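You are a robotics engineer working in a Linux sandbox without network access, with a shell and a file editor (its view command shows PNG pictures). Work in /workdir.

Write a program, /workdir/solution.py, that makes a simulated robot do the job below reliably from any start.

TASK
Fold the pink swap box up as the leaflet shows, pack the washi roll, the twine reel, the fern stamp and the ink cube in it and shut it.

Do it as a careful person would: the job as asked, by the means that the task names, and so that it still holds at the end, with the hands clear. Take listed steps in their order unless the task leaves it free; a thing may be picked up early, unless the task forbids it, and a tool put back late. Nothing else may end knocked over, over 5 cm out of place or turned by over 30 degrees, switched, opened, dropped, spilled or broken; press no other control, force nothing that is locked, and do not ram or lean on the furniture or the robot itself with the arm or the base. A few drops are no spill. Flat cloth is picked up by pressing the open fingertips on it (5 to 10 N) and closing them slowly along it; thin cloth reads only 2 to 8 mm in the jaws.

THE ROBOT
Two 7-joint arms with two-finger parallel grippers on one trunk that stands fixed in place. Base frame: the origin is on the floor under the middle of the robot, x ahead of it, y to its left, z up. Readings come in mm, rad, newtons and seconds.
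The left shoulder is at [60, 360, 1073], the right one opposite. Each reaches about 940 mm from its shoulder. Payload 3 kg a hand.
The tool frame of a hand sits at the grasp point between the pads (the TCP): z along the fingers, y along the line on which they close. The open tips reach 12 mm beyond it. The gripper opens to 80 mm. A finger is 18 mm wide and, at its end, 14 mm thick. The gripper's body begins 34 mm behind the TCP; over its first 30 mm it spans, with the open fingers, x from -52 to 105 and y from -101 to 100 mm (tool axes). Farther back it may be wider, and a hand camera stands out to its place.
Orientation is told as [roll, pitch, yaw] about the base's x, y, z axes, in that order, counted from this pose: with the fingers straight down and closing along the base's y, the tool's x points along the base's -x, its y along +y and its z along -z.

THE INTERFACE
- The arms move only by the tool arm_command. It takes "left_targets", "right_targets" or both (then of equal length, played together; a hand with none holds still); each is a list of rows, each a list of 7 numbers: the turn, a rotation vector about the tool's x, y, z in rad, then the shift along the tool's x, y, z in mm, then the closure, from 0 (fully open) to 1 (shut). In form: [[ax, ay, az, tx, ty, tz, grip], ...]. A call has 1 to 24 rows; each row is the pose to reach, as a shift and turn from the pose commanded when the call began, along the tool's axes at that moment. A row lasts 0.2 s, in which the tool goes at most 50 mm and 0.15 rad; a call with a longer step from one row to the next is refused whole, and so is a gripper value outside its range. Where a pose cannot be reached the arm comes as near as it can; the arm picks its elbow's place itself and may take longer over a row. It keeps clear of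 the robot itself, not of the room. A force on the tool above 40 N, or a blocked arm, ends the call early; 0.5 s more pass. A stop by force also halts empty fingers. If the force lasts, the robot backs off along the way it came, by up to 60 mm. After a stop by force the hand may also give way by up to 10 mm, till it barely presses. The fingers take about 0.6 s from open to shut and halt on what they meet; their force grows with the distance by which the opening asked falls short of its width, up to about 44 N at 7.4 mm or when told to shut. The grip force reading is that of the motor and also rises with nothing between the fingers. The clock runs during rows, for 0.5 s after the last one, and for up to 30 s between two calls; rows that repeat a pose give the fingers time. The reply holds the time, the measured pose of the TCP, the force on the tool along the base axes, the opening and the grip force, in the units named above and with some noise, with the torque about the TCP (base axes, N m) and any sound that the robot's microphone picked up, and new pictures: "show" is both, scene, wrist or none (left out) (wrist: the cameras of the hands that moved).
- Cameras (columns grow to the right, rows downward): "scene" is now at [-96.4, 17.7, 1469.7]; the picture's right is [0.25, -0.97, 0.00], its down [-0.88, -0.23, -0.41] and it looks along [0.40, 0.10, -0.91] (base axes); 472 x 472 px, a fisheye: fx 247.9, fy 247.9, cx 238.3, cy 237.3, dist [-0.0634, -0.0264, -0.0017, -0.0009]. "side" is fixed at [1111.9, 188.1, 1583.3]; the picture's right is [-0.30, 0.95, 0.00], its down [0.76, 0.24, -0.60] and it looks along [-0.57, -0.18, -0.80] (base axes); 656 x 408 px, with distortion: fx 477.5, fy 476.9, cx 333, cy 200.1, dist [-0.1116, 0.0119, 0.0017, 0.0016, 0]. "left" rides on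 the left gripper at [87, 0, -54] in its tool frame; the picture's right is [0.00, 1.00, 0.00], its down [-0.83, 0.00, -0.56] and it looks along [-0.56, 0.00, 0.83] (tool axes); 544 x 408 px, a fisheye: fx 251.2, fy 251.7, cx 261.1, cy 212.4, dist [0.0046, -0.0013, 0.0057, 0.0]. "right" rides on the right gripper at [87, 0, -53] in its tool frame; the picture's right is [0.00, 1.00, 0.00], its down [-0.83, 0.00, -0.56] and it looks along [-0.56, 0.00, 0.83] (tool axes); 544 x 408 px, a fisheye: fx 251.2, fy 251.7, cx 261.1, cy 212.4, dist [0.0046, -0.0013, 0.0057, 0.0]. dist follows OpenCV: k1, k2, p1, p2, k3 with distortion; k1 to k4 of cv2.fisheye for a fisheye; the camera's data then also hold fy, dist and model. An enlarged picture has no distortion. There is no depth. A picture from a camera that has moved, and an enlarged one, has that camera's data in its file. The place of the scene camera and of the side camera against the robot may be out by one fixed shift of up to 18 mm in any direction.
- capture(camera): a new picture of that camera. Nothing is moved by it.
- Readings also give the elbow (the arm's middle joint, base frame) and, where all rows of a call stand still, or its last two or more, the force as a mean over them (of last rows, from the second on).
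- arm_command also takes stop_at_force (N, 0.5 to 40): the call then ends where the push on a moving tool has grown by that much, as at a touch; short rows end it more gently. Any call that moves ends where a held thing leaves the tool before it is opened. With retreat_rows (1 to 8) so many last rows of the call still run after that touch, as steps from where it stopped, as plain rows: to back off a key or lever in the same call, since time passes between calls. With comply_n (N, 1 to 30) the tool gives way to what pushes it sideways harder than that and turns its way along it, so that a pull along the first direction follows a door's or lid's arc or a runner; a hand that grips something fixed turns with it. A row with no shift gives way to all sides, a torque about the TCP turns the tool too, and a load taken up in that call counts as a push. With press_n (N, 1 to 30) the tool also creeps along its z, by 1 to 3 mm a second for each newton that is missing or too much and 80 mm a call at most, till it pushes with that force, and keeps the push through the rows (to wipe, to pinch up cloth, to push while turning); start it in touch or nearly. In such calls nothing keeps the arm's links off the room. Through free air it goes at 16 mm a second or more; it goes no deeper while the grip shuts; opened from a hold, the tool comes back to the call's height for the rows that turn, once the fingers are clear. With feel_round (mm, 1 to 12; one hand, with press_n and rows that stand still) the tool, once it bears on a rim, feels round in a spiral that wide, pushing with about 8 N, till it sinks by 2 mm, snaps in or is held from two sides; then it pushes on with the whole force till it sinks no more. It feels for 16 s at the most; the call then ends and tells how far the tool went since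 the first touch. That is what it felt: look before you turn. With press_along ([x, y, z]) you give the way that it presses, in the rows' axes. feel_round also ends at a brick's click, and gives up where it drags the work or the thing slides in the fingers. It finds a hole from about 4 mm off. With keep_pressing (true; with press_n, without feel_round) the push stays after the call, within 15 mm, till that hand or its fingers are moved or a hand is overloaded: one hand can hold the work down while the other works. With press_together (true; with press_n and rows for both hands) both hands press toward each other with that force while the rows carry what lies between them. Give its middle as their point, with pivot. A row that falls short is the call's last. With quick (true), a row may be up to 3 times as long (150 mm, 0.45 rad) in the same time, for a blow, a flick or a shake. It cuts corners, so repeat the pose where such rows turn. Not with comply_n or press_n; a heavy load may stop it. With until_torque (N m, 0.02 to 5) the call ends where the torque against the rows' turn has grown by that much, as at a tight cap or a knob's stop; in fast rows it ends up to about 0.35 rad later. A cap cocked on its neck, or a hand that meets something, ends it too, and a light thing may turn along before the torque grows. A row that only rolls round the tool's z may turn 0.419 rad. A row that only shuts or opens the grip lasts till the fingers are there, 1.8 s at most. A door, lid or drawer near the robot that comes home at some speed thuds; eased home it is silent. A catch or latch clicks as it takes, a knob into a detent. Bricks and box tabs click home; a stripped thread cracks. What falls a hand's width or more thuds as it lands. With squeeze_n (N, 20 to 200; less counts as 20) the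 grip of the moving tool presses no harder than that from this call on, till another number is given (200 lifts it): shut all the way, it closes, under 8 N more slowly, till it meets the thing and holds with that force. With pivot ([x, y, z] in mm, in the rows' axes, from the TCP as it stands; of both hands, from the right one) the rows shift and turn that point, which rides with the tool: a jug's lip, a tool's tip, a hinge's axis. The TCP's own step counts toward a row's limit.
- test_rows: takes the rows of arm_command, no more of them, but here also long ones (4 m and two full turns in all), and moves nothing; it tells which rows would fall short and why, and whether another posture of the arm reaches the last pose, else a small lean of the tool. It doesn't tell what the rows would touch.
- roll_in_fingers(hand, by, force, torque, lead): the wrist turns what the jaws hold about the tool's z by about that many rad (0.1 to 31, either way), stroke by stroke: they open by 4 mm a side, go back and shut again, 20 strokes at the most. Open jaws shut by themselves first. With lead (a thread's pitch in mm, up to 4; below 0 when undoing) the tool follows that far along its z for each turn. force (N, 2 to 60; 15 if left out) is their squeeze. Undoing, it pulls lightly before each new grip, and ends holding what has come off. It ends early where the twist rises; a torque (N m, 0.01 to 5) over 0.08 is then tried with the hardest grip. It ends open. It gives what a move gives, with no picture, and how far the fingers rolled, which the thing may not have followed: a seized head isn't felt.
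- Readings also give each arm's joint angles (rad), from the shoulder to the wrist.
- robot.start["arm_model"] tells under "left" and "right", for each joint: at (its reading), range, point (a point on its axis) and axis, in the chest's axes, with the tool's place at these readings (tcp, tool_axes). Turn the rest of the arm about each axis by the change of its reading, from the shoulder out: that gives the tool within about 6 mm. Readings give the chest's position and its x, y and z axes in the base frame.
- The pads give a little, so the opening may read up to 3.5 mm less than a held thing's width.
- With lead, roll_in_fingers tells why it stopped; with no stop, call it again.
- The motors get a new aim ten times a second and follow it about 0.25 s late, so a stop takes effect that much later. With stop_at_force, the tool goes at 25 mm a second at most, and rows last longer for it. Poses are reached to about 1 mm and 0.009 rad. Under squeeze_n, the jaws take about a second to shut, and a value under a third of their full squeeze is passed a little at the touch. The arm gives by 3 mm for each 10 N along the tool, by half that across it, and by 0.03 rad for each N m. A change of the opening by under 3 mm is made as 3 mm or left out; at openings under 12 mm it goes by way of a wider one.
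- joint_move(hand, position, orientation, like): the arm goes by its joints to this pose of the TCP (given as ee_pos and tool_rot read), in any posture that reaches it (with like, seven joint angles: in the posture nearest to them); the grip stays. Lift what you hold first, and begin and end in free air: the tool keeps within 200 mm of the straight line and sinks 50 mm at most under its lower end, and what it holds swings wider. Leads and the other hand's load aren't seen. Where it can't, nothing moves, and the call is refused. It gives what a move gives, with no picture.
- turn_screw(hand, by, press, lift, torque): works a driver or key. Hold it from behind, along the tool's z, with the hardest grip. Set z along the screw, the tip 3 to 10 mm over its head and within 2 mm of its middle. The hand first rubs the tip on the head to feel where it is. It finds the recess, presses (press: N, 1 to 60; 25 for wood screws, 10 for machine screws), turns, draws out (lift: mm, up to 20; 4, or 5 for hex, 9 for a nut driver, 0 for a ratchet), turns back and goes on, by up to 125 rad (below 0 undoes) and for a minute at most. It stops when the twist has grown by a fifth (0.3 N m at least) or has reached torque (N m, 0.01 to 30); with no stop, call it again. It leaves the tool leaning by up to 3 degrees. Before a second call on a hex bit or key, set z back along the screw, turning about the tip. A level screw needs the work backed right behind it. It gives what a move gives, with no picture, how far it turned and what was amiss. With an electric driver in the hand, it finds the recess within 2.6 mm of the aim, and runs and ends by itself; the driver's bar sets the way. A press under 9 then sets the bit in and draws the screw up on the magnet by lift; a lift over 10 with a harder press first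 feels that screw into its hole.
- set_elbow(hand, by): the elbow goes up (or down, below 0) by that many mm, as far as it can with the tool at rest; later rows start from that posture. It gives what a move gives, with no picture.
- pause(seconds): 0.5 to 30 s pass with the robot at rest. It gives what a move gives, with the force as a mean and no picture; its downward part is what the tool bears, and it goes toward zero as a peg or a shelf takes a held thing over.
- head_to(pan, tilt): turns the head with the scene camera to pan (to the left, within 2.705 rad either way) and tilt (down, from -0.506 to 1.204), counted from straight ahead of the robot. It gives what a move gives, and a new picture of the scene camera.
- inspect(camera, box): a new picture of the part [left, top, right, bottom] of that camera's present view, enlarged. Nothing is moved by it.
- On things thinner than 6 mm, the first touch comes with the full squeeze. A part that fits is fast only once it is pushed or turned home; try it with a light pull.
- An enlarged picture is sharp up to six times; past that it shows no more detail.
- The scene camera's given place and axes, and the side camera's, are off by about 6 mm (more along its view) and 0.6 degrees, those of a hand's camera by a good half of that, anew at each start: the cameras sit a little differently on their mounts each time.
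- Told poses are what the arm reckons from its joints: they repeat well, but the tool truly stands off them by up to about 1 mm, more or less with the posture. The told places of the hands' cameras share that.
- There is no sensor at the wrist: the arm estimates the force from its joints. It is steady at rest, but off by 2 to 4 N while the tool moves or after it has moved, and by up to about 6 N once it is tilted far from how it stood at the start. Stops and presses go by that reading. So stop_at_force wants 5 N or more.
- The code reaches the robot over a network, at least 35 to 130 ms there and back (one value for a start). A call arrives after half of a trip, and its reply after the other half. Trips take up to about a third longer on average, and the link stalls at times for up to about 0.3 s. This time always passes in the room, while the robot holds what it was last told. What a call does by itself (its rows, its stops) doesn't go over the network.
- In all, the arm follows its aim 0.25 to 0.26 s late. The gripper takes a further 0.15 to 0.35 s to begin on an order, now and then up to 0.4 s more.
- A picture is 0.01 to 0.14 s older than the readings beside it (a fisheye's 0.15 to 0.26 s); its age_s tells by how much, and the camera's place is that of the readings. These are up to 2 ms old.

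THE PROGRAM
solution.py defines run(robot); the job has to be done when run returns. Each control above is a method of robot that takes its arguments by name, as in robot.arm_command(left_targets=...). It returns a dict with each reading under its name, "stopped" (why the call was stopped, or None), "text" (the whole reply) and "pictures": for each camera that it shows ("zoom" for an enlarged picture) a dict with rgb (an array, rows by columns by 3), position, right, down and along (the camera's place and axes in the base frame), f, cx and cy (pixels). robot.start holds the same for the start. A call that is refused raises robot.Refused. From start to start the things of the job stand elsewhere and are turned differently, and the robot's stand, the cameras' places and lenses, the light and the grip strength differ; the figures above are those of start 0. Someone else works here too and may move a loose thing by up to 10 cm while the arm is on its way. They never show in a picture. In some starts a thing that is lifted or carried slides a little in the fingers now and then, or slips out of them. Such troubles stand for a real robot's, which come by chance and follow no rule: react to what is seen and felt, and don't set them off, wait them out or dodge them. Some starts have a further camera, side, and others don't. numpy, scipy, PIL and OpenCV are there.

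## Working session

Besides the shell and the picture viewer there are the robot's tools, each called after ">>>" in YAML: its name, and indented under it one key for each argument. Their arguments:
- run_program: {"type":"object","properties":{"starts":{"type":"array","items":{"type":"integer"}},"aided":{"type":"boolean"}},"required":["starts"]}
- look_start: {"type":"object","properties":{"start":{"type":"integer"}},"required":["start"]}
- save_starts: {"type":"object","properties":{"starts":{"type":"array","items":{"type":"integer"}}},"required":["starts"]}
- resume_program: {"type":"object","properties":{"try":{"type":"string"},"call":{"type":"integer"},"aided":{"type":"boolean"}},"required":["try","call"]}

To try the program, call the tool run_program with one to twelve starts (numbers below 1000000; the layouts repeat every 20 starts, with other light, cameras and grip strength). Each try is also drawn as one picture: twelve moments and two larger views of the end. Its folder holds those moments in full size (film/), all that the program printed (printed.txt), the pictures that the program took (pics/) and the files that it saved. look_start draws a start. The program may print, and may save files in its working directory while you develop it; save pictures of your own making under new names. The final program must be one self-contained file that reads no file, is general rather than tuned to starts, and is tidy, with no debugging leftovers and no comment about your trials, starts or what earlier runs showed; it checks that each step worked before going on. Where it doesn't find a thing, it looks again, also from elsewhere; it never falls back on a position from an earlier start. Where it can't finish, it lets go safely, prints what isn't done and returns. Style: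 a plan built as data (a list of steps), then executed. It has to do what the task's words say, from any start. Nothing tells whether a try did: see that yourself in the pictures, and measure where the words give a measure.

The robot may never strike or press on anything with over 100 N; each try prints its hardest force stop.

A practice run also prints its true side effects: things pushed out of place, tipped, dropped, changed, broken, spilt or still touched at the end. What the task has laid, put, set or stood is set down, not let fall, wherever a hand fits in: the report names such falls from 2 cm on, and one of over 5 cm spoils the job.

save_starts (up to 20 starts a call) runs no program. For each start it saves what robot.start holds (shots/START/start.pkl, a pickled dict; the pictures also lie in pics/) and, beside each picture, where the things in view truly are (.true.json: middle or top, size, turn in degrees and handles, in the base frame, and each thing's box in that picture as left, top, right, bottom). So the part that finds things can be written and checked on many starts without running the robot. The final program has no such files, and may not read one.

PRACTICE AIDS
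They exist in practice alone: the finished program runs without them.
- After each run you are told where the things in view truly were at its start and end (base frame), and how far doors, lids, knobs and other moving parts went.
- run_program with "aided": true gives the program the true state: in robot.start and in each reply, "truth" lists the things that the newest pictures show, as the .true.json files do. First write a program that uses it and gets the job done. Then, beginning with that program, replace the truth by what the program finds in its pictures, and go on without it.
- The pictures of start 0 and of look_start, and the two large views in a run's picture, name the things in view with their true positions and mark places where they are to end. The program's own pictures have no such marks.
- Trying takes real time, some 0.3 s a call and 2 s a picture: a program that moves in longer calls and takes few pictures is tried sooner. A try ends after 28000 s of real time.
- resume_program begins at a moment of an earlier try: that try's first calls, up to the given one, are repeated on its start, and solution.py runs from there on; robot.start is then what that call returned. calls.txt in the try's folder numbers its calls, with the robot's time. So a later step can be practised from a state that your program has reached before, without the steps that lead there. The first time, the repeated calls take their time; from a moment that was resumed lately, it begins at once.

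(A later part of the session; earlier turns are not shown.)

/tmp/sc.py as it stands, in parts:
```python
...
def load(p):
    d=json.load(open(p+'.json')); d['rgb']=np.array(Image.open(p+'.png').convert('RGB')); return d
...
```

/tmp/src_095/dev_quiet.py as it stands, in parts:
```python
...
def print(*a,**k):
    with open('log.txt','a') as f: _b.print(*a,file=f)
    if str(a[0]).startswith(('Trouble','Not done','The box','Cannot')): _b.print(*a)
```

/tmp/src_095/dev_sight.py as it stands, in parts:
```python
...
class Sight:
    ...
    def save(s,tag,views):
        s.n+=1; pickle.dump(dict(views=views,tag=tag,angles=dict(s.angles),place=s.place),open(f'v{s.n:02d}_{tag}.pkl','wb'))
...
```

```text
truly, parts that move: pink swap box left back ear turns from 90 (shut) to 0 (open) degrees: 0 at the start, -12.2 to 152.1 on the way, 90 at the end; pink swap box left side turns from 90 (shut) to 0 (open) degrees: 0 at the start, 0 to 140.2 on the way, 89.4 at the end; pink swap box back wall turns from 90 (shut) to 0 (open) degrees: -0 at the start, -1.1 to 90.6 on the way, 90.6 at the end; pink swap box left lid wing turns from 90 (shut) to 0 (open) degrees: 0 at the start, 0 to 105.7 on the way, 87.4 at the end; pink swap box lid turns from 90 (shut) to 0 (open) degrees: 0 at the start, -0.4 to 92.1 on the way, 92.1 at the end; pink swap box left front ear turns from 90 (shut) to 0 (open) degrees: -0 at the start, -12.2 to 152.5 on the way, 89.5 at the end; pink swap box right back ear turns from 90 (shut) to 0 (open) degrees: 0 at the start, -13.7 to 150.8 on the way, 90 at the end; pink swap box front wall turns from 90 (shut) to 0 (open) degrees: -0 at the start, -0 to 91.1 on the way, 89.3 at the end
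The box is folded, packed and shut.

start 443363: the program ran to its end; ended at 1097 s after 614 calls; force stops 0; side effects: none; picture: runs/095_start443363/film.png
truly, at the start (base frame, mm): pink swap box middle [725.0, 219.0, 761.0], turned -1.0 degrees; washi roll middle [655.0, -88.0, 774.0], turned 4.0 degrees; pink swap box inside top [725.0, 221.0, 763.0], turned -1.0 degrees; twine reel middle [735.0, -82.0, 779.0], turned 4.0 degrees; fern stamp middle [661.0, -168.0, 775.0], turned 8.0 degrees; ink cube middle [741.0, -162.0, 774.0], turned -1.0 degrees; pink swap box left side middle [630.0, 221.0, 761.0], turned to 0.0 degrees (shut 90.0, open 0.0); pink swap box left back ear middle [631.0, 321.0, 761.0], turned to 0.0 degrees (shut 90.0, open 0.0); pink swap box left front ear middle [628.0, 118.0, 761.0], turned to -0.0 degrees (shut 90.0, open 0.0); pink swap box back wall middle [727.0, 320.0, 761.0], turned to -0.0 degrees (shut 90.0, open 0.0); pink swap box front wall middle [724.0, 119.0, 761.0], turned to -0.0 degrees (shut 90.0, open 0.0); pink swap box left lid wing middle [642.0, 420.0, 761.0], turned to 0.0 degrees (shut 90.0, open 0.0); pink swap box wall top middle [723.0, 94.0, 761.0], turned to 0.0 degrees (shut 90.0, open 0.0); cream goods tray middle [698.0, -125.0, 766.0], turned 4.0 degrees; pink swap box inner wall middle [723.0, 69.0, 761.0], turned to 0.0 degrees (shut 90.0, open 0.0); pink swap box lid middle [728.0, 416.0, 761.0], turned to 0.0 degrees (shut 90.0, open 0.0)
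truly, at the end (base frame, mm): pink swap box middle [636.0, 139.0, 761.0], turned -3.0 degrees; washi roll middle [609.0, 177.0, 773.0], turned 66.0 degrees; pink swap box inside top [636.0, 140.0, 763.0], turned -3.0 degrees; twine reel middle [669.0, 175.0, 778.0], turned -64.0 degrees; fern stamp middle [662.0, 110.0, 774.0], turned -3.0 degrees; ink cube middle [606.0, 116.0, 773.0], turned -93.0 degrees; pink swap box wall top middle [631.0, 63.0, 804.0], turned to 91.0 degrees (shut 90.0, open 0.0); pink swap box front wall middle [631.0, 59.0, 783.0], turned to 89.3 degrees (shut 90.0, open 0.0); pink swap box inner wall middle [632.0, 67.0, 783.0], turned to 88.1 degrees (shut 90.0, open 0.0); pink swap box right front ear middle [678.0, 60.0, 783.0], turned to 89.5 degrees (shut 90.0, open 0.0); pink swap box left front ear middle [584.0, 66.0, 783.0], turned to 89.5 degrees (shut 90.0, open 0.0); pink swap box lid flap middle [632.0, 72.0, 781.0], turned to 96.3 degrees (shut 90.0, open 0.0); cream goods tray middle [698.0, -125.0, 766.0], turned 4.0 degrees; pink swap box lid middle [636.0, 143.0, 801.0], turned to 92.1 degrees (shut 90.0, open 0.0); pink swap box back wall middle [641.0, 217.0, 783.0], turned to 90.6 degrees (shut 90.0, open 0.0); pink swap box right back ear middle [690.0, 211.0, 783.0], turned to 90.0 degrees (shut 90.0, open 0.0)
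truly, parts that move: pink swap box left side turns from 90 (shut) to 0 (open) degrees: 0 at the start, 0 to 140.1 on the way, 89.4 at the end; pink swap box left back ear turns from 90 (shut) to 0 (open) degrees: 0 at the start, -12 to 151.6 on the way, 90 at the end; pink swap box left front ear turns from 90 (shut) to 0 (open) degrees: -0 at the start, -12.1 to 151.4 on the way, 89.5 at the end; pink swap box back wall turns from 90 (shut) to 0 (open) degrees: -0 at the start, -1.1 to 90.6 on the way, 90.6 at the end; pink swap box front wall turns from 90 (shut) to 0 (open) degrees: -0 at the start, -0 to 90.7 on the way, 89.3 at the end; pink swap box left lid wing turns from 90 (shut) to 0 (open) degrees: 0 at the start, 0 to 107.9 on the way, 87.4 at the end; pink swap box wall top turns from 90 (shut) to 0 (open) degrees: 0 at the start, 0 to 97.5 on the way, 91 at the end; pink swap box inner wall turns from 90 (shut) to 0 (open) degrees: 0 at the start, 0 to 109.2 on the way, 88.1 at the end
The box is folded, packed and shut.

start 454484: the program ran to its end; ended at 1076 s after 610 calls; force stops 0; side effects: none; picture: runs/095_start454484/film.png
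truly, at the start (base frame, mm): pink swap box middle [580.0, 232.0, 761.0], turned 25.0 degrees; washi roll middle [595.0, -53.0, 774.0], turned -81.0 degrees; pink swap box inside top [580.0, 234.0, 763.0], turned 25.0 degrees; twine reel middle [608.0, -132.0, 779.0], turned -81.0 degrees; fern stamp middle [516.0, -66.0, 775.0], turned -77.0 degrees; ink cube middle [529.0, -145.0, 774.0], turned -86.0 degrees; box leaflet middle [815.0, 300.0, 883.0], turned -90.0 degrees; cream goods tray middle [562.0, -99.0, 766.0], turned -81.0 degrees; pink swap box right back ear middle [624.0, 363.0, 761.0], turned to 0.0 degrees (shut 90.0, open 0.0); pink swap box right side middle [667.0, 273.0, 761.0], turned to -0.0 degrees (shut 90.0, open 0.0); journal cover middle [832.0, -185.0, 799.0], turned to -0.0 degrees (shut 0.0, open 192.0); pink swap box back wall middle [538.0, 323.0, 761.0], turned to -0.0 degrees (shut 90.0, open 0.0); brown junk journal middle [838.0, -192.0, 779.0], turned -102.0 degrees; pink swap box right lid wing middle [574.0, 449.0, 761.0], turned to 0.0 degrees (shut 90.0, open 0.0); pink swap box lid middle [497.0, 410.0, 761.0], turned to -0.0 degrees (shut 90.0, open 0.0); pink swap box right front ear middle [710.0, 179.0, 761.0], turned to -0.0 degrees (shut 90.0, open 0.0)
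truly, at the end (base frame, mm): pink swap box middle [537.0, 157.0, 761.0], turned -4.0 degrees; washi roll middle [509.0, 195.0, 773.0], turned -21.0 degrees; pink swap box inside top [537.0, 159.0, 763.0], turned -4.0 degrees; twine reel middle [572.0, 191.0, 778.0], turned -151.0 degrees; fern stamp middle [563.0, 127.0, 774.0], turned -4.0 degrees; ink cube middle [502.0, 135.0, 773.0], turned -5.0 degrees; pink swap box wall top middle [532.0, 81.0, 804.0], turned to 92.8 degrees (shut 90.0, open 0.0); pink swap box front wall middle [532.0, 78.0, 783.0], turned to 89.3 degrees (shut 90.0, open 0.0); pink swap box inner wall middle [532.0, 85.0, 783.0], turned to 86.3 degrees (shut 90.0, open 0.0); pink swap box right front ear middle [579.0, 78.0, 783.0], turned to 89.5 degrees (shut 90.0, open 0.0); pink swap box left front ear middle [485.0, 85.0, 783.0], turned to 89.5 degrees (shut 90.0, open 0.0); pink swap box lid flap middle [533.0, 93.0, 780.0], turned to 103.7 degrees (shut 90.0, open 0.0); cream goods tray middle [562.0, -99.0, 766.0], turned -81.0 degrees; pink swap box lid middle [538.0, 161.0, 801.0], turned to 92.4 degrees (shut 90.0, open 0.0); pink swap box back wall middle [543.0, 236.0, 783.0], turned to 90.6 degrees (shut 90.0, open 0.0); pink swap box right back ear middle [593.0, 229.0, 783.0], turned to 90.0 degrees (shut 90.0, open 0.0)
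truly, parts that move: pink swap box right back ear turns from 90 (shut) to 0 (open) degrees: 0 at the start, -12.3 to 152.1 on the way, 90 at the end; pink swap box right side turns from 90 (shut) to 0 (open) degrees: -0 at the start, -0 to 140.3 on the way, 89.4 at the end; journal cover turns from 0 (shut) to 192 (open) degrees: -0 at the start, -0 to -0 on the way, -0 at the end; pink swap box back wall turns from 90 (shut) to 0 (open) degrees: -0 at the start, -1.1 to 90.6 on the way, 90.6 at the end; pink swap box right lid wing turns from 90 (shut) to 0 (open) degrees: 0 at the start, 0 to 102 on the way, 87.4 at the end; pink swap box lid turns from 90 (shut) to 0 (open) degrees: -0 at the start, -0.4 to 92.4 on the way, 92.4 at the end; pink swap box right front ear turns from 90 (shut) to 0 (open) degrees: -0 at the start, -12.3 to 150.6 on the way, 89.5 at the end; pink swap box left front ear turns from 90 (shut) to 0 (open) degrees: -0 at the start, -12.7 to 150 on the way, 89.5 at the end
The box is folded, packed and shut.

start 465505: the program ran to its end; ended at 1266 s after 750 calls; force stops 1, the hardest at 40 N; side effects: none; picture: runs/095_start465505/film.png
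truly, at the start (base frame, mm): pink swap box middle [502.0, 80.0, 761.0], turned -1.0 degrees; washi roll middle [419.0, -237.0, 774.0], turned 30.0 degrees; pink swap box inside top [502.0, 82.0, 763.0], turned -1.0 degrees; twine reel middle [488.0, -197.0, 779.0], turned 30.0 degrees; fern stamp middle [459.0, -307.0, 775.0], turned 34.0 degrees; ink cube middle [528.0, -267.0, 774.0], turned 25.0 degrees; box leaflet middle [715.0, 200.0, 883.0], turned -90.0 degrees; pink swap box right side middle [598.0, 78.0, 761.0], turned to 0.0 degrees (shut 90.0, open 0.0); pink swap box right back ear middle [600.0, 178.0, 761.0], turned to 0.0 degrees (shut 90.0, open 0.0); cream goods tray middle [474.0, -252.0, 766.0], turned 30.0 degrees; pink swap box back wall middle [504.0, 181.0, 761.0], turned to -0.0 degrees (shut 90.0, open 0.0); pink swap box right front ear middle [595.0, -25.0, 761.0], turned to -0.0 degrees (shut 90.0, open 0.0); pink swap box right lid wing middle [592.0, 277.0, 761.0], turned to 0.0 degrees (shut 90.0, open 0.0); pink swap box front wall middle [500.0, -20.0, 761.0], turned to -0.0 degrees (shut 90.0, open 0.0); pink swap box lid middle [506.0, 277.0, 761.0], turned to 0.0 degrees (shut 90.0, open 0.0); pink swap box left side middle [406.0, 82.0, 761.0], turned to 0.0 degrees (shut 90.0, open 0.0)
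truly, at the end (base frame, mm): pink swap box middle [486.0, 139.0, 761.0], turned -5.0 degrees; washi roll middle [461.0, 178.0, 773.0], turned 90.0 degrees; pink swap box inside top [486.0, 141.0, 763.0], turned -5.0 degrees; twine reel middle [520.0, 175.0, 778.0], turned -41.0 degrees; fern stamp middle [515.0, 112.0, 774.0], turned -4.0 degrees; ink cube middle [454.0, 117.0, 773.0], turned 84.0 degrees; pink swap box wall top middle [480.0, 64.0, 805.0], turned to 89.7 degrees (shut 90.0, open 0.0); pink swap box front wall middle [480.0, 60.0, 783.0], turned to 89.3 degrees (shut 90.0, open 0.0); pink swap box inner wall middle [480.0, 67.0, 783.0], turned to 89.4 degrees (shut 90.0, open 0.0); pink swap box right front ear middle [527.0, 60.0, 783.0], turned to 89.5 degrees (shut 90.0, open 0.0); pink swap box left front ear middle [433.0, 68.0, 783.0], turned to 89.5 degrees (shut 90.0, open 0.0); pink swap box lid flap middle [481.0, 75.0, 782.0], turned to 103.1 degrees (shut 90.0, open 0.0); pink swap box lid middle [486.0, 144.0, 801.0], turned to 91.8 degrees (shut 90.0, open 0.0); pink swap box back wall middle [492.0, 218.0, 783.0], turned to 90.6 degrees (shut 90.0, open 0.0); pink swap box right back ear middle [542.0, 211.0, 783.0], turned to 90.0 degrees (shut 90.0, open 0.0); pink swap box left back ear middle [443.0, 219.0, 783.0], turned to 90.0 degrees (shut 90.0, open 0.0)
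truly, parts that move: pink swap box right side turns from 90 (shut) to 0 (open) degrees: 0 at the start, 0 to 140.2 on the way, 89.3 at the end; pink swap box right back ear turns from 90 (shut) to 0 (open) degrees: 0 at the start, -12.2 to 152.2 on the way, 90 at the end; pink swap box back wall turns from 90 (shut) to 0 (open) degrees: -0 at the start, -1 to 90.6 on the way, 90.6 at the end; pink swap box right front ear turns from 90 (shut) to 0 (open) degrees: -0 at the start, -12.2 to 151 on the way, 89.5 at the end; pink swap box right lid wing turns from 90 (shut) to 0 (open) degrees: 0 at the start, 0 to 101.6 on the way, 87.4 at the end; pink swap box front wall turns from 90 (shut) to 0 (open) degrees: -0 at the start, -0 to 90.7 on the way, 89.3 at the end; pink swap box lid turns from 90 (shut) to 0 (open) degrees: 0 at the start, -0.4 to 91.8 on the way, 91.8 at the end; pink swap box left side turns from 90 (shut) to 0 (open) degrees: 0 at the start, 0 to 141.3 on the way, 89.3 at the end
Trouble in "fold the near side up": stopped in row 15 (left hand): the force on the tool passed its limit at 40 N (the readings are from after the stop); the commanded pose is now the measured one
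The right hand could not rise: a pose is out of reach
The box is folded, packed and shut.

start 476626: the program ran to its end; ended at 1316 s after 754 calls; force stops 0; side effects: none; picture: runs/095_start476626/film.png
truly, at the start (base frame, mm): pink swap box middle [524.0, 225.0, 761.0], turned -1.0 degrees; washi roll middle [458.0, -81.0, 774.0], turned -20.0 degrees; pink swap box inside top [524.0, 227.0, 763.0], turned -1.0 degrees; twine reel middle [533.0, -108.0, 779.0], turned -20.0 degrees; fern stamp middle [431.0, -156.0, 775.0], turned -16.0 degrees; ink cube middle [506.0, -183.0, 774.0], turned -25.0 degrees; box leaflet middle [715.0, 350.0, 883.0], turned -90.0 degrees; pink swap box right side middle [620.0, 224.0, 761.0], turned to 0.0 degrees (shut 90.0, open 0.0); pink swap box back wall middle [526.0, 326.0, 761.0], turned to -0.0 degrees (shut 90.0, open 0.0); pink swap box right back ear middle [621.0, 324.0, 761.0], turned to 0.0 degrees (shut 90.0, open 0.0); pink swap box front wall middle [523.0, 125.0, 761.0], turned to -0.0 degrees (shut 90.0, open 0.0); pink swap box left side middle [428.0, 227.0, 761.0], turned to 0.0 degrees (shut 90.0, open 0.0); pink swap box right front ear middle [618.0, 121.0, 761.0], turned to -0.0 degrees (shut 90.0, open 0.0); pink swap box wall top middle [522.0, 100.0, 761.0], turned to 0.0 degrees (shut 90.0, open 0.0); pink swap box left back ear middle [430.0, 327.0, 761.0], turned to 0.0 degrees (shut 90.0, open 0.0); pink swap box inner wall middle [522.0, 75.0, 761.0], turned to 0.0 degrees (shut 90.0, open 0.0)
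truly, at the end (base frame, mm): pink swap box middle [485.0, 136.0, 761.0], turned -6.0 degrees; washi roll middle [459.0, 176.0, 773.0], turned 7.0 degrees; pink swap box inside top [485.0, 137.0, 763.0], turned -6.0 degrees; twine reel middle [517.0, 171.0, 778.0], turned -91.0 degrees; fern stamp middle [512.0, 108.0, 774.0], turned -6.0 degrees; ink cube middle [452.0, 116.0, 773.0], turned -96.0 degrees; pink swap box wall top middle [477.0, 60.0, 805.0], turned to 89.8 degrees (shut 90.0, open 0.0); pink swap box front wall middle [477.0, 57.0, 783.0], turned to 89.3 degrees (shut 90.0, open 0.0); pink swap box inner wall middle [478.0, 64.0, 783.0], turned to 89.2 degrees (shut 90.0, open 0.0); pink swap box left front ear middle [430.0, 65.0, 783.0], turned to 89.5 degrees (shut 90.0, open 0.0); pink swap box lid flap middle [478.0, 69.0, 782.0], turned to 95.4 degrees (shut 90.0, open 0.0); pink swap box right front ear middle [524.0, 56.0, 783.0], turned to 89.5 degrees (shut 90.0, open 0.0); cream goods tray middle [482.0, -133.0, 766.0], turned -20.0 degrees; box leaflet middle [715.0, 350.0, 883.0], turned -90.0 degrees; pink swap box lid middle [485.0, 140.0, 802.0], turned to 91.6 degrees (shut 90.0, open 0.0); pink swap box back wall middle [492.0, 214.0, 783.0], turned to 90.6 degrees (shut 90.0, open 0.0)
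truly, parts that move: pink swap box right side turns from 90 (shut) to 0 (open) degrees: 0 at the start, 0 to 140.8 on the way, 89.3 at the end; pink swap box back wall turns from 90 (shut) to 0 (open) degrees: -0 at the start, -1.1 to 90.6 on the way, 90.6 at the end; pink swap box right back ear turns from 90 (shut) to 0 (open) degrees: 0 at the start, -13.4 to 152.6 on the way, 90 at the end; pink swap box front wall turns from 90 (shut) to 0 (open) degrees: -0 at the start, -0 to 91 on the way, 89.3 at the end; pink swap box left side turns from 90 (shut) to 0 (open) degrees: 0 at the start, 0 to 139.6 on the way, 89.3 at the end; pink swap box right front ear turns from 90 (shut) to 0 (open) degrees: -0 at the start, -13.5 to 148.8 on the way, 89.5 at the end; pink swap box wall top turns from 90 (shut) to 0 (open) degrees: 0 at the start, 0 to 97.9 on the way, 89.8 at the end; pink swap box left back ear turns from 90 (shut) to 0 (open) degrees: 0 at the start, -10.9 to 152.7 on the way, 90 at the end
The box is folded, packed and shut.

start 487747: the program ran to its end; ended at 1134 s after 668 calls; force stops 0; side effects: none; picture: runs/095_start487747/film.png
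truly, at the start (base frame, mm): pink swap box middle [541.0, 128.0, 761.0], turned 6.0 degrees; washi roll middle [585.0, -123.0, 774.0], turned -105.0 degrees; pink swap box inside top [541.0, 130.0, 763.0], turned 6.0 degrees; twine reel middle [564.0, -200.0, 779.0], turned -105.0 degrees; fern stamp middle [508.0, -102.0, 775.0], turned -101.0 degrees; ink cube middle [487.0, -179.0, 774.0], turned -110.0 degrees; box leaflet middle [757.0, 256.0, 883.0], turned -91.0 degrees; cream goods tray middle [536.0, -151.0, 766.0], turned -105.0 degrees; pink swap box right back ear middle [626.0, 237.0, 761.0], turned to 0.0 degrees (shut 90.0, open 0.0); pink swap box right side middle [636.0, 138.0, 761.0], turned to 0.0 degrees (shut 90.0, open 0.0); pink swap box back wall middle [531.0, 228.0, 761.0], turned to -0.0 degrees (shut 90.0, open 0.0); pink swap box right lid wing middle [606.0, 335.0, 761.0], turned to 0.0 degrees (shut 90.0, open 0.0); pink swap box lid middle [521.0, 323.0, 761.0], turned to 0.0 degrees (shut 90.0, open 0.0); pink swap box left back ear middle [436.0, 218.0, 761.0], turned to 0.0 degrees (shut 90.0, open 0.0); pink swap box right front ear middle [647.0, 36.0, 761.0], turned to -0.0 degrees (shut 90.0, open 0.0); journal cover middle [782.0, -235.0, 799.0], turned to -0.0 degrees (shut 0.0, open 192.0)
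truly, at the end (base frame, mm): pink swap box middle [523.0, 138.0, 761.0], turned -4.0 degrees; washi roll middle [496.0, 177.0, 773.0], turned -44.0 degrees; pink swap box inside top [524.0, 140.0, 763.0], turned -4.0 degrees; twine reel middle [556.0, 174.0, 778.0], turned -174.0 degrees; fern stamp middle [550.0, 111.0, 774.0], turned 175.0 degrees; ink cube middle [492.0, 119.0, 773.0], turned 176.0 degrees; pink swap box wall top middle [518.0, 62.0, 805.0], turned to 90.0 degrees (shut 90.0, open 0.0); pink swap box front wall middle [518.0, 59.0, 783.0], turned to 89.3 degrees (shut 90.0, open 0.0); pink swap box inner wall middle [518.0, 66.0, 783.0], turned to 89.0 degrees (shut 90.0, open 0.0); pink swap box left front ear middle [471.0, 66.0, 783.0], turned to 89.5 degrees (shut 90.0, open 0.0); pink swap box right front ear middle [565.0, 59.0, 783.0], turned to 89.5 degrees (shut 90.0, open 0.0); pink swap box lid flap middle [519.0, 73.0, 782.0], turned to 103.1 degrees (shut 90.0, open 0.0); cream goods tray middle [536.0, -151.0, 766.0], turned -105.0 degrees; pink swap box lid middle [524.0, 142.0, 802.0], turned to 91.6 degrees (shut 90.0, open 0.0); pink swap box back wall middle [529.0, 216.0, 783.0], turned to 90.6 degrees (shut 90.0, open 0.0); pink swap box right back ear middle [579.0, 210.0, 783.0], turned to 90.0 degrees (shut 90.0, open 0.0)
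truly, parts that move: pink swap box right back ear turns from 90 (shut) to 0 (open) degrees: 0 at the start, -12.9 to 151.5 on the way, 90 at the end; pink swap box right side turns from 90 (shut) to 0 (open) degrees: 0 at the start, 0 to 140.5 on the way, 89.3 at the end; pink swap box back wall turns from 90 (shut) to 0 (open) degrees: -0 at the start, -1.1 to 90.6 on the way, 90.6 at the end; pink swap box right lid wing turns from 90 (shut) to 0 (open) degrees: 0 at the start, 0 to 107.2 on the way, 87.4 at the end; pink swap box lid turns from 90 (shut) to 0 (open) degrees: 0 at the start, -0.4 to 91.6 on the way, 91.6 at the end; pink swap box left back ear turns from 90 (shut) to 0 (open) degrees: 0 at the start, -12.4 to 152.6 on the way, 90 at the end; pink swap box right front ear turns from 90 (shut) to 0 (open) degrees: -0 at the start, -12.9 to 150.9 on the way, 89.5 at the end; journal cover turns from 0 (shut) to 192 (open) degrees: -0 at the start, -0 to -0 on the way, -0 at the end
Trouble in "pack the fern stamp": the fingers met something beside the fern stamp
The box is folded, packed and shut.

start 498868: the program ran to its end; ended at 1124 s after 666 calls; force stops 1, the hardest at 50 N; side effects: none; picture: runs/095_start498868/film.png
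truly, at the start (base frame, mm): pink swap box middle [650.0, 86.0, 761.0], turned -2.0 degrees; washi roll middle [677.0, -186.0, 774.0], turned -105.0 degrees; pink swap box inside top [650.0, 88.0, 763.0], turned -2.0 degrees; twine reel middle [657.0, -263.0, 779.0], turned -105.0 degrees; fern stamp middle [600.0, -166.0, 775.0], turned -101.0 degrees; ink cube middle [580.0, -243.0, 774.0], turned -110.0 degrees; pink swap box back wall middle [654.0, 187.0, 761.0], turned to -0.0 degrees (shut 90.0, open 0.0); pink swap box left back ear middle [559.0, 190.0, 761.0], turned to 0.0 degrees (shut 90.0, open 0.0); pink swap box left side middle [555.0, 90.0, 761.0], turned to 0.0 degrees (shut 90.0, open 0.0); cream goods tray middle [629.0, -214.0, 766.0], turned -105.0 degrees; pink swap box right back ear middle [749.0, 183.0, 761.0], turned to 0.0 degrees (shut 90.0, open 0.0); pink swap box right side middle [746.0, 83.0, 761.0], turned to 0.0 degrees (shut 90.0, open 0.0); pink swap box lid middle [658.0, 283.0, 761.0], turned to 0.0 degrees (shut 90.0, open 0.0); box leaflet middle [865.0, 250.0, 883.0], turned -90.0 degrees; pink swap box left lid wing middle [572.0, 289.0, 761.0], turned to 0.0 degrees (shut 90.0, open 0.0); pink swap box front wall middle [646.0, -14.0, 761.0], turned to -0.0 degrees (shut 90.0, open 0.0)
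truly, at the end (base frame, mm): pink swap box middle [584.0, 137.0, 761.0], turned -4.0 degrees; washi roll middle [554.0, 175.0, 773.0], turned -44.0 degrees; pink swap box inside top [584.0, 139.0, 763.0], turned -4.0 degrees; twine reel middle [615.0, 172.0, 778.0], turned -173.0 degrees; fern stamp middle [612.0, 109.0, 774.0], turned 87.0 degrees; ink cube middle [552.0, 115.0, 773.0], turned 176.0 degrees; pink swap box wall top middle [579.0, 62.0, 804.0], turned to 93.2 degrees (shut 90.0, open 0.0); pink swap box front wall middle [579.0, 58.0, 783.0], turned to 89.3 degrees (shut 90.0, open 0.0); pink swap box inner wall middle [579.0, 65.0, 783.0], turned to 85.8 degrees (shut 90.0, open 0.0); pink swap box left front ear middle [532.0, 65.0, 783.0], turned to 89.5 degrees (shut 90.0, open 0.0); pink swap box right front ear middle [626.0, 59.0, 783.0], turned to 89.5 degrees (shut 90.0, open 0.0); pink swap box lid flap middle [580.0, 73.0, 780.0], turned to 103.2 degrees (shut 90.0, open 0.0); pink swap box lid middle [584.0, 142.0, 801.0], turned to 92.4 degrees (shut 90.0, open 0.0); pink swap box back wall middle [589.0, 216.0, 783.0], turned to 90.6 degrees (shut 90.0, open 0.0); cream goods tray middle [618.0, -189.0, 766.0], turned -109.0 degrees; pink swap box left back ear middle [539.0, 216.0, 783.0], turned to 90.1 degrees (shut 90.0, open 0.0)
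truly, parts that move: pink swap box back wall turns from 90 (shut) to 0 (open) degrees: -0 at the start, -1.1 to 90.6 on the way, 90.6 at the end; pink swap box left back ear turns from 90 (shut) to 0 (open) degrees: 0 at the start, -10.4 to 153 on the way, 90.1 at the end; pink swap box left side turns from 90 (shut) to 0 (open) degrees: 0 at the start, 0 to 139.3 on the way, 89.6 at the end; pink swap box right back ear turns from 90 (shut) to 0 (open) degrees: 0 at the start, -12.9 to 149.3 on the way, 90 at the end; pink swap box right side turns from 90 (shut) to 0 (open) degrees: 0 at the start, 0 to 140.6 on the way, 89.6 at the end; pink swap box lid turns from 90 (shut) to 0 (open) degrees: 0 at the start, -0.3 to 92.4 on the way, 92.4 at the end; pink swap box left lid wing turns from 90 (shut) to 0 (open) degrees: 0 at the start, 0 to 103.3 on the way, 87.4 at the end; pink swap box front wall turns from 90 (shut) to 0 (open) degrees: -0 at the start, -0 to 90.7 on the way, 89.3 at the end
Trouble in "pack the fern stamp": stopped in row 2 (right hand): the force on the tool passed its limit at 50 N (the readings are from after the stop); the commanded pose is now the measured one
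The box is folded, packed and shut.

start 509989: the program ran to its end; ended at 1138 s after 674 calls; force stops 0; side effects: none; picture: runs/095_start509989/film.png
truly, at the start (base frame, mm): pink swap box middle [530.0, 88.0, 761.0], turned 18.0 degrees; washi roll middle [533.0, -227.0, 774.0], turned -176.0 degrees; pink swap box inside top [529.0, 89.0, 763.0], turned 18.0 degrees; twine reel middle [454.0, -233.0, 779.0], turned -176.0 degrees; fern stamp middle [527.0, -147.0, 775.0], turned -172.0 degrees; ink cube middle [448.0, -153.0, 774.0], turned 179.0 degrees; box leaflet middle [765.0, 250.0, 883.0], turned -90.0 degrees; pink swap box right back ear middle [591.0, 212.0, 761.0], turned to 0.0 degrees (shut 90.0, open 0.0); pink swap box back wall middle [499.0, 184.0, 761.0], turned to -0.0 degrees (shut 90.0, open 0.0); pink swap box right lid wing middle [552.0, 303.0, 761.0], turned to 0.0 degrees (shut 90.0, open 0.0); pink swap box right side middle [621.0, 116.0, 761.0], turned to 0.0 degrees (shut 90.0, open 0.0); pink swap box lid middle [471.0, 275.0, 761.0], turned to -0.0 degrees (shut 90.0, open 0.0); pink swap box left back ear middle [409.0, 154.0, 761.0], turned to 0.0 degrees (shut 90.0, open 0.0); pink swap box left lid wing middle [388.0, 251.0, 761.0], turned to 0.0 degrees (shut 90.0, open 0.0); pink swap box lid flap middle [443.0, 361.0, 761.0], turned to 0.0 degrees (shut 90.0, open 0.0); pink swap box right front ear middle [652.0, 18.0, 761.0], turned to -0.0 degrees (shut 90.0, open 0.0)
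truly, at the end (base frame, mm): pink swap box middle [522.0, 141.0, 761.0], turned -3.0 degrees; washi roll middle [496.0, 180.0, 773.0], turned -113.0 degrees; pink swap box inside top [522.0, 143.0, 763.0], turned -3.0 degrees; twine reel middle [555.0, 179.0, 778.0], turned 117.0 degrees; fern stamp middle [551.0, 115.0, 774.0], turned 177.0 degrees; ink cube middle [491.0, 119.0, 773.0], turned -93.0 degrees; pink swap box wall top middle [518.0, 66.0, 805.0], turned to 89.8 degrees (shut 90.0, open 0.0); pink swap box front wall middle [518.0, 62.0, 783.0], turned to 89.3 degrees (shut 90.0, open 0.0); pink swap box inner wall middle [518.0, 69.0, 783.0], turned to 89.2 degrees (shut 90.0, open 0.0); pink swap box right front ear middle [565.0, 63.0, 783.0], turned to 89.5 degrees (shut 90.0, open 0.0); pink swap box lid flap middle [518.0, 75.0, 782.0], turned to 95.3 degrees (shut 90.0, open 0.0); pink swap box left front ear middle [471.0, 68.0, 783.0], turned to 89.5 degrees (shut 90.0, open 0.0); pink swap box lid middle [522.0, 146.0, 802.0], turned to 91.6 degrees (shut 90.0, open 0.0); pink swap box back wall middle [526.0, 220.0, 783.0], turned to 90.6 degrees (shut 90.0, open 0.0); pink swap box right back ear middle [575.0, 214.0, 783.0], turned to 90.0 degrees (shut 90.0, open 0.0); cream goods tray middle [491.0, -190.0, 766.0], turned -175.0 degrees
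truly, parts that move: pink swap box right back ear turns from 90 (shut) to 0 (open) degrees: 0 at the start, -12.8 to 151.3 on the way, 90 at the end; pink swap box back wall turns from 90 (shut) to 0 (open) degrees: -0 at the start, -1 to 90.6 on the way, 90.6 at the end; pink swap box right lid wing turns from 90 (shut) to 0 (open) degrees: 0 at the start, 0 to 99.5 on the way, 87.4 at the end; pink swap box right side turns from 90 (shut) to 0 (open) degrees: 0 at the start, 0 to 140.5 on the way, 89.3 at the end; pink swap box lid turns from 90 (shut) to 0 (open) degrees: -0 at the start, -0.4 to 91.6 on the way, 91.6 at the end; pink swap box left back ear turns from 90 (shut) to 0 (open) degrees: 0 at the start, -13.9 to 150.4 on the way, 90 at the end; pink swap box left lid wing turns from 90 (shut) to 0 (open) degrees: 0 at the start, 0 to 110.5 on the way, 87.4 at the end; pink swap box lid flap turns from 90 (shut) to 0 (open) degrees: 0 at the start, -1.2 to 159.3 on the way, 95.3 at the end
The box is folded, packed and shut.
```

```bash
cd /workdir; ls runs/095_start498868 runs/095_start498868/film | head -30; grep -n -i "stop\|limit" runs/095_start498868/calls.txt | tail -12 | cut -c1-200; sed -n 1,3p runs/095_start498868/calls.txt | cut -c1-250; ls runs/095_start498868/pics | grep -v json | tail -42 | tr '\n' ' '
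```

```text
runs/095_start498868:
calls.txt
film
film.png
pics
printed.txt
solution.py

runs/095_start498868/film:
00_0s.png
01_35s.png
02_87s.png
03_125s.png
04_177s.png
05_255s.png
06_392s.png
07_547s.png
08_681s.png
09_800s.png
10_985s.png
11_1124s.png
1 1.1 s head_to
2 3.6 s arm_command
3 3.6 s capture
544_right.png 549_zoom.png 554_right.png 558_left.png 559_right.png 560_zoom.png 563_right.png 568_zoom.png 577_left.png 578_right.png 579_zoom.png 582_zoom.png 590_left.png 591_right.png 592_zoom.png 595_right.png 605_right.png 609_left.png 610_right.png 611_zoom.png 614_right.png 617_right.png 620_right.png 629_right.png 635_left.png 636_right.png 637_zoom.png 647_left.png 648_right.png 649_zoom.png 652_zoom.png 665_left.png 666_right.png 667_zoom.png 673_zoom.png 698_left.png 699_right.png 700_zoom.png 706_zoom.png 722_left.png 723_right.png 724_zoom.png 
```

View /workdir/runs/095_start498868/film.png

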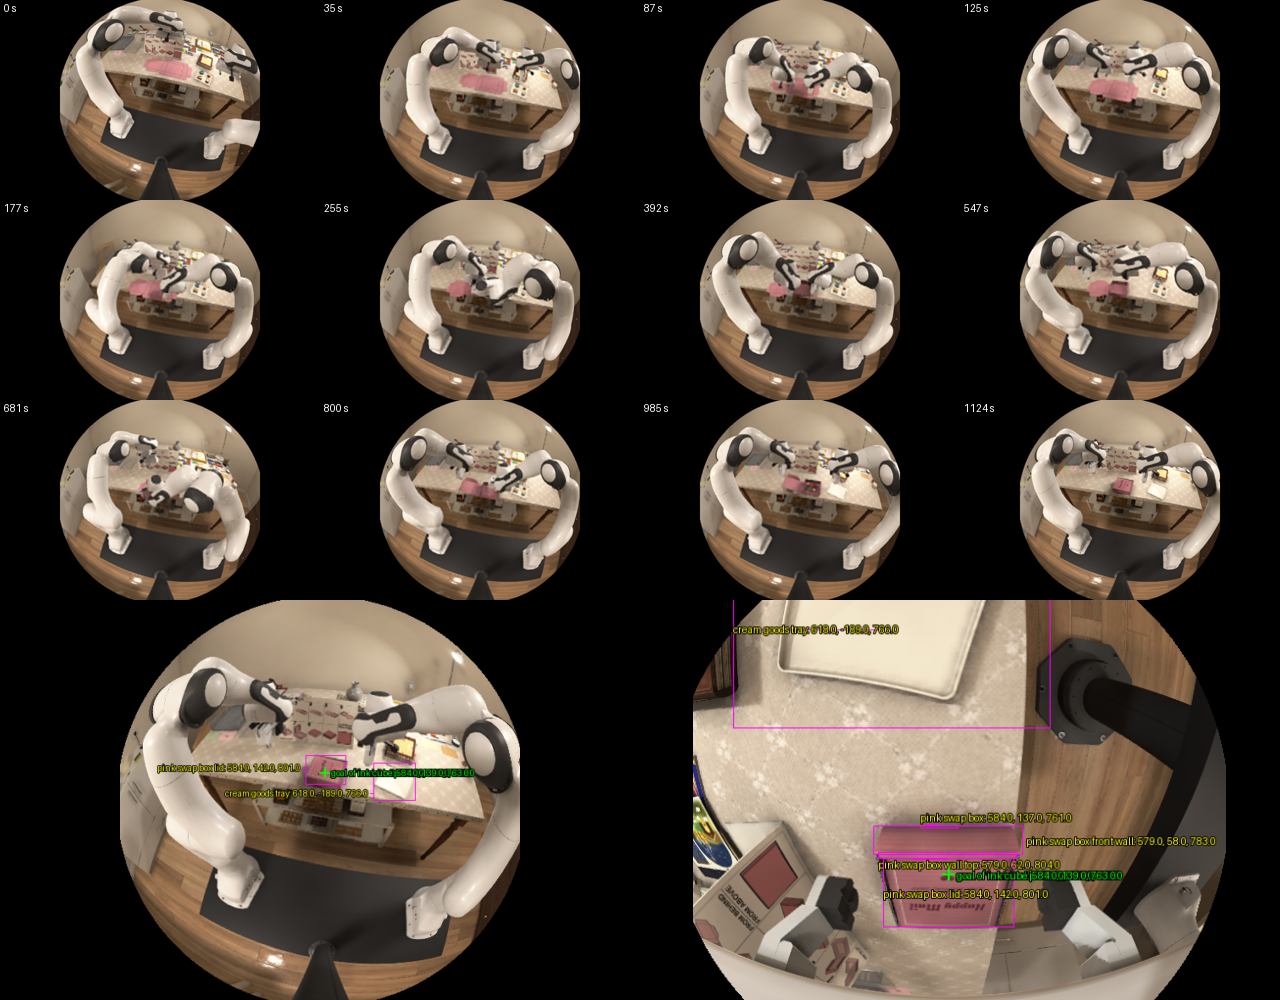

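```bash
cd /workdir; python3 - <<'EOF'
from PIL import Image,ImageDraw
d='runs/095_start498868/pics/'
n=['578_right','591_right','595_right','605_right','610_right','614_right','617_right','620_right','629_right']
S=Image.new('RGB',(3*480,3*360))
for i,k in enumerate(n):
    im=Image.open(d+k+'.png').convert('RGB').resize((480,360)); ImageDraw.Draw(im).text((5,5),k,fill=(0,0,255)); S.paste(im,(i%3*480,i//3*360))
S.save('my/a.png')
EOF
awk '$2>860 && $2<1000' runs/095_start498868/calls.txt | awk '{printf "%s:%s:%s ",$1,$2,substr($4,1,4)}'; python3 - <<'EOF'
import json
for k in ['595_right','605_right','614_right','617_right','620_right']:
    j=json.load(open('/workdir/runs/095_start498868/pics/'+k+'.json')); print(k,j['position'],j['right'])
EOF
```

```text
499:860.6:arm_ 500:862.3:arm_ 501:862.3:capt 502:863.8:arm_ 503:866.5:arm_ 504:867.4:arm_ 505:867.5:capt 506:867.5:capt 507:867.6:insp 508:869.5:arm_ 509:870.9:arm_ 510:870.9:capt 511:873.0:arm_ 512:875.5:arm_ 513:877.6:arm_ 514:882.5:arm_ 515:882.5:insp 516:883.4:arm_ 517:884.4:arm_ 518:886.1:arm_ 519:887.6:arm_ 520:891.2:arm_ 521:892.1:arm_ 522:893.2:join 523:893.2:capt 524:893.3:capt 525:893.4:insp 526:898.1:arm_ 527:899.3:arm_ 528:899.3:insp 529:901.7:arm_ 530:903.5:arm_ 531:905.4:arm_ 532:907.2:arm_ 533:908.9:arm_ 534:912.4:arm_ 535:913.4:arm_ 536:913.4:capt 537:913.5:capt 538:913.5:insp 539:919.0:arm_ 540:920.3:arm_ 541:920.3:capt 542:924.3:arm_ 543:926.8:arm_ 544:928.7:arm_ 545:933.2:arm_ 546:934.8:arm_ 547:936.5:arm_ 548:937.7:arm_ 549:939.4:arm_ 550:939.5:capt 551:943.2:arm_ 552:946.8:arm_ 553:947.7:arm_ 554:947.7:capt 555:947.8:capt 556:947.9:insp 557:950.3:arm_ 558:951.7:arm_ 559:951.7:capt 560:953.5:arm_ 561:954.9:arm_ 562:954.9:capt 563:957.8:arm_ 564:959.1:arm_ 565:959.1:capt 566:961.0:arm_ 567:963.5:arm_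 568:965.4:arm_ 569:970.1:arm_ 570:972.5:arm_ 571:974.1:arm_ 572:975.4:arm_ 573:977.3:arm_ 574:977.4:capt 575:979.3:arm_ 576:982.9:arm_ 577:983.8:arm_ 578:984.8:join 579:984.8:capt 580:984.9:capt 581:985.0:insp 582:989.4:arm_ 583:990.5:arm_ 584:992.9:arm_ 585:994.6:arm_ 586:996.6:arm_ 587:998.3:arm_ 595_right [590.6, -127.0, 887.3] [-1.0, -0.0015, 0.0023]
605_right [523.4, 35.2, 885.9] [-0.011, 0.9999, 0.0024]
614_right [550.4, -324.0, 886.8] [-0.944, 0.33, 0.0037]
617_right [578.6, -349.1, 982.8] [-1.0, 0.001, -0.0]
620_right [531.4, -293.7, 886.3] [-0.9123, 0.4097, 0.0019]
```

View /workdir/my/a.png

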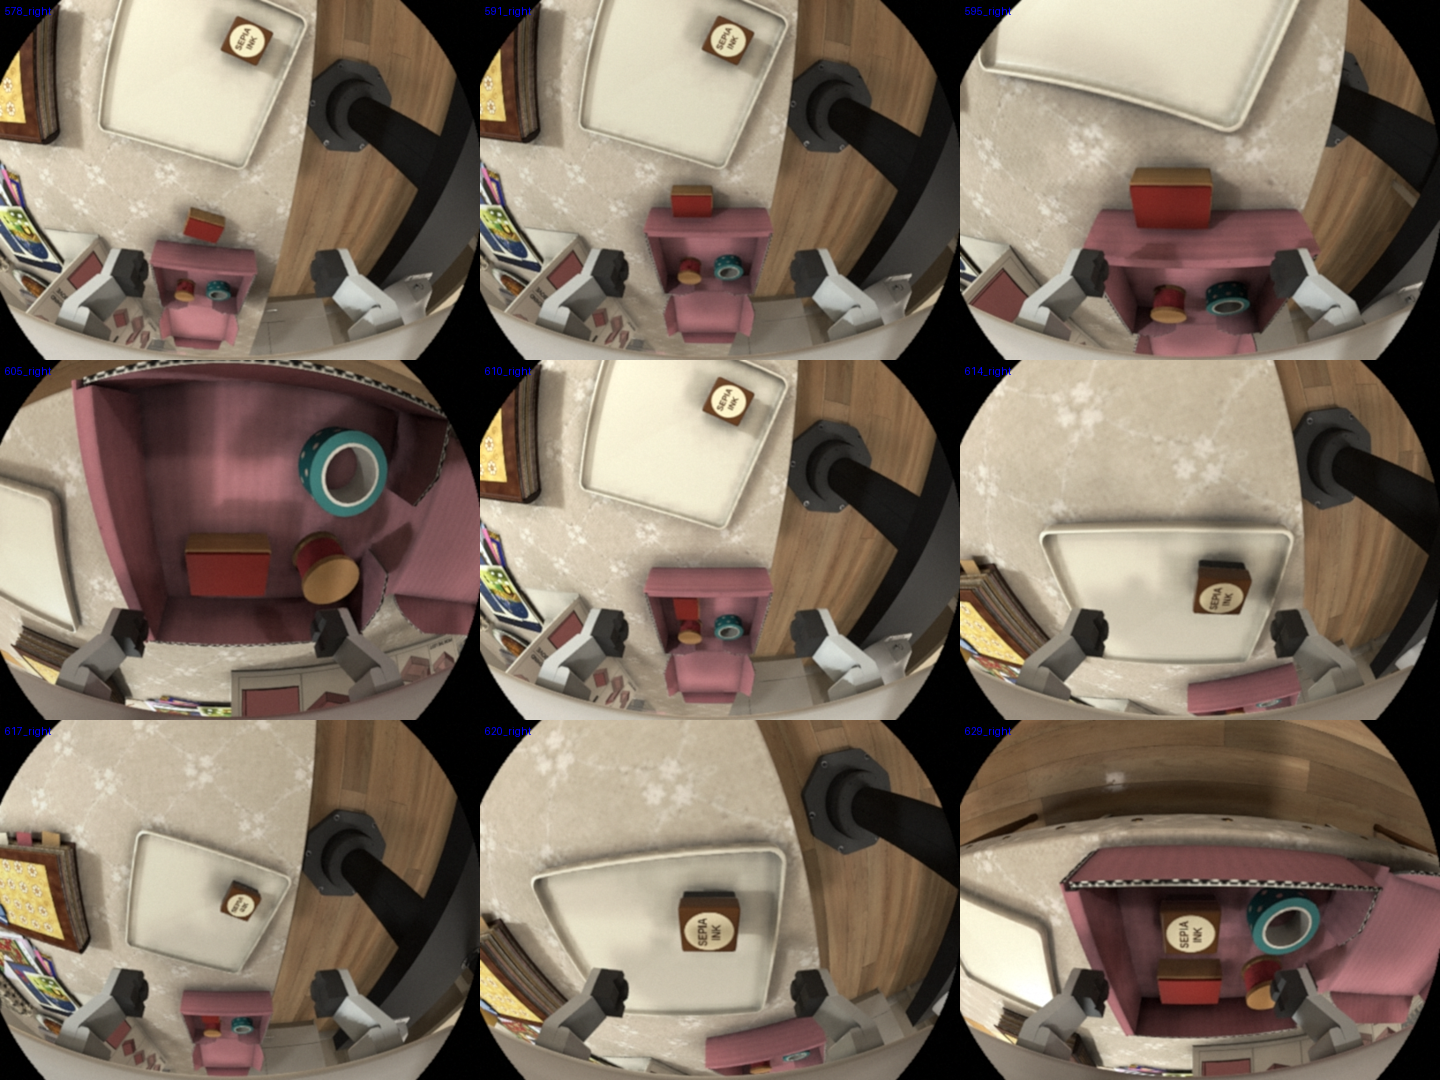

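```bash
cd /workdir; python3 - <<'EOF'
from PIL import Image,ImageDraw
d='runs/095_start498868/pics/'
n=['560_zoom','568_zoom','579_zoom','563_right','577_left','582_zoom']
S=Image.new('RGB',(3*520,2*400))
for i,k in enumerate(n):
    im=Image.open(d+k+'.png').convert('RGB'); print(im.size); im.thumbnail((520,400)); ImageDraw.Draw(im).text((5,5),k,fill=(0,0,255)); S.paste(im,(i%3*520,i//3*400))
S.save('my/a.png')
EOF
```

```text
(472, 472)
(472, 472)
(472, 472)
(544, 408)
(544, 408)
(472, 472)
```

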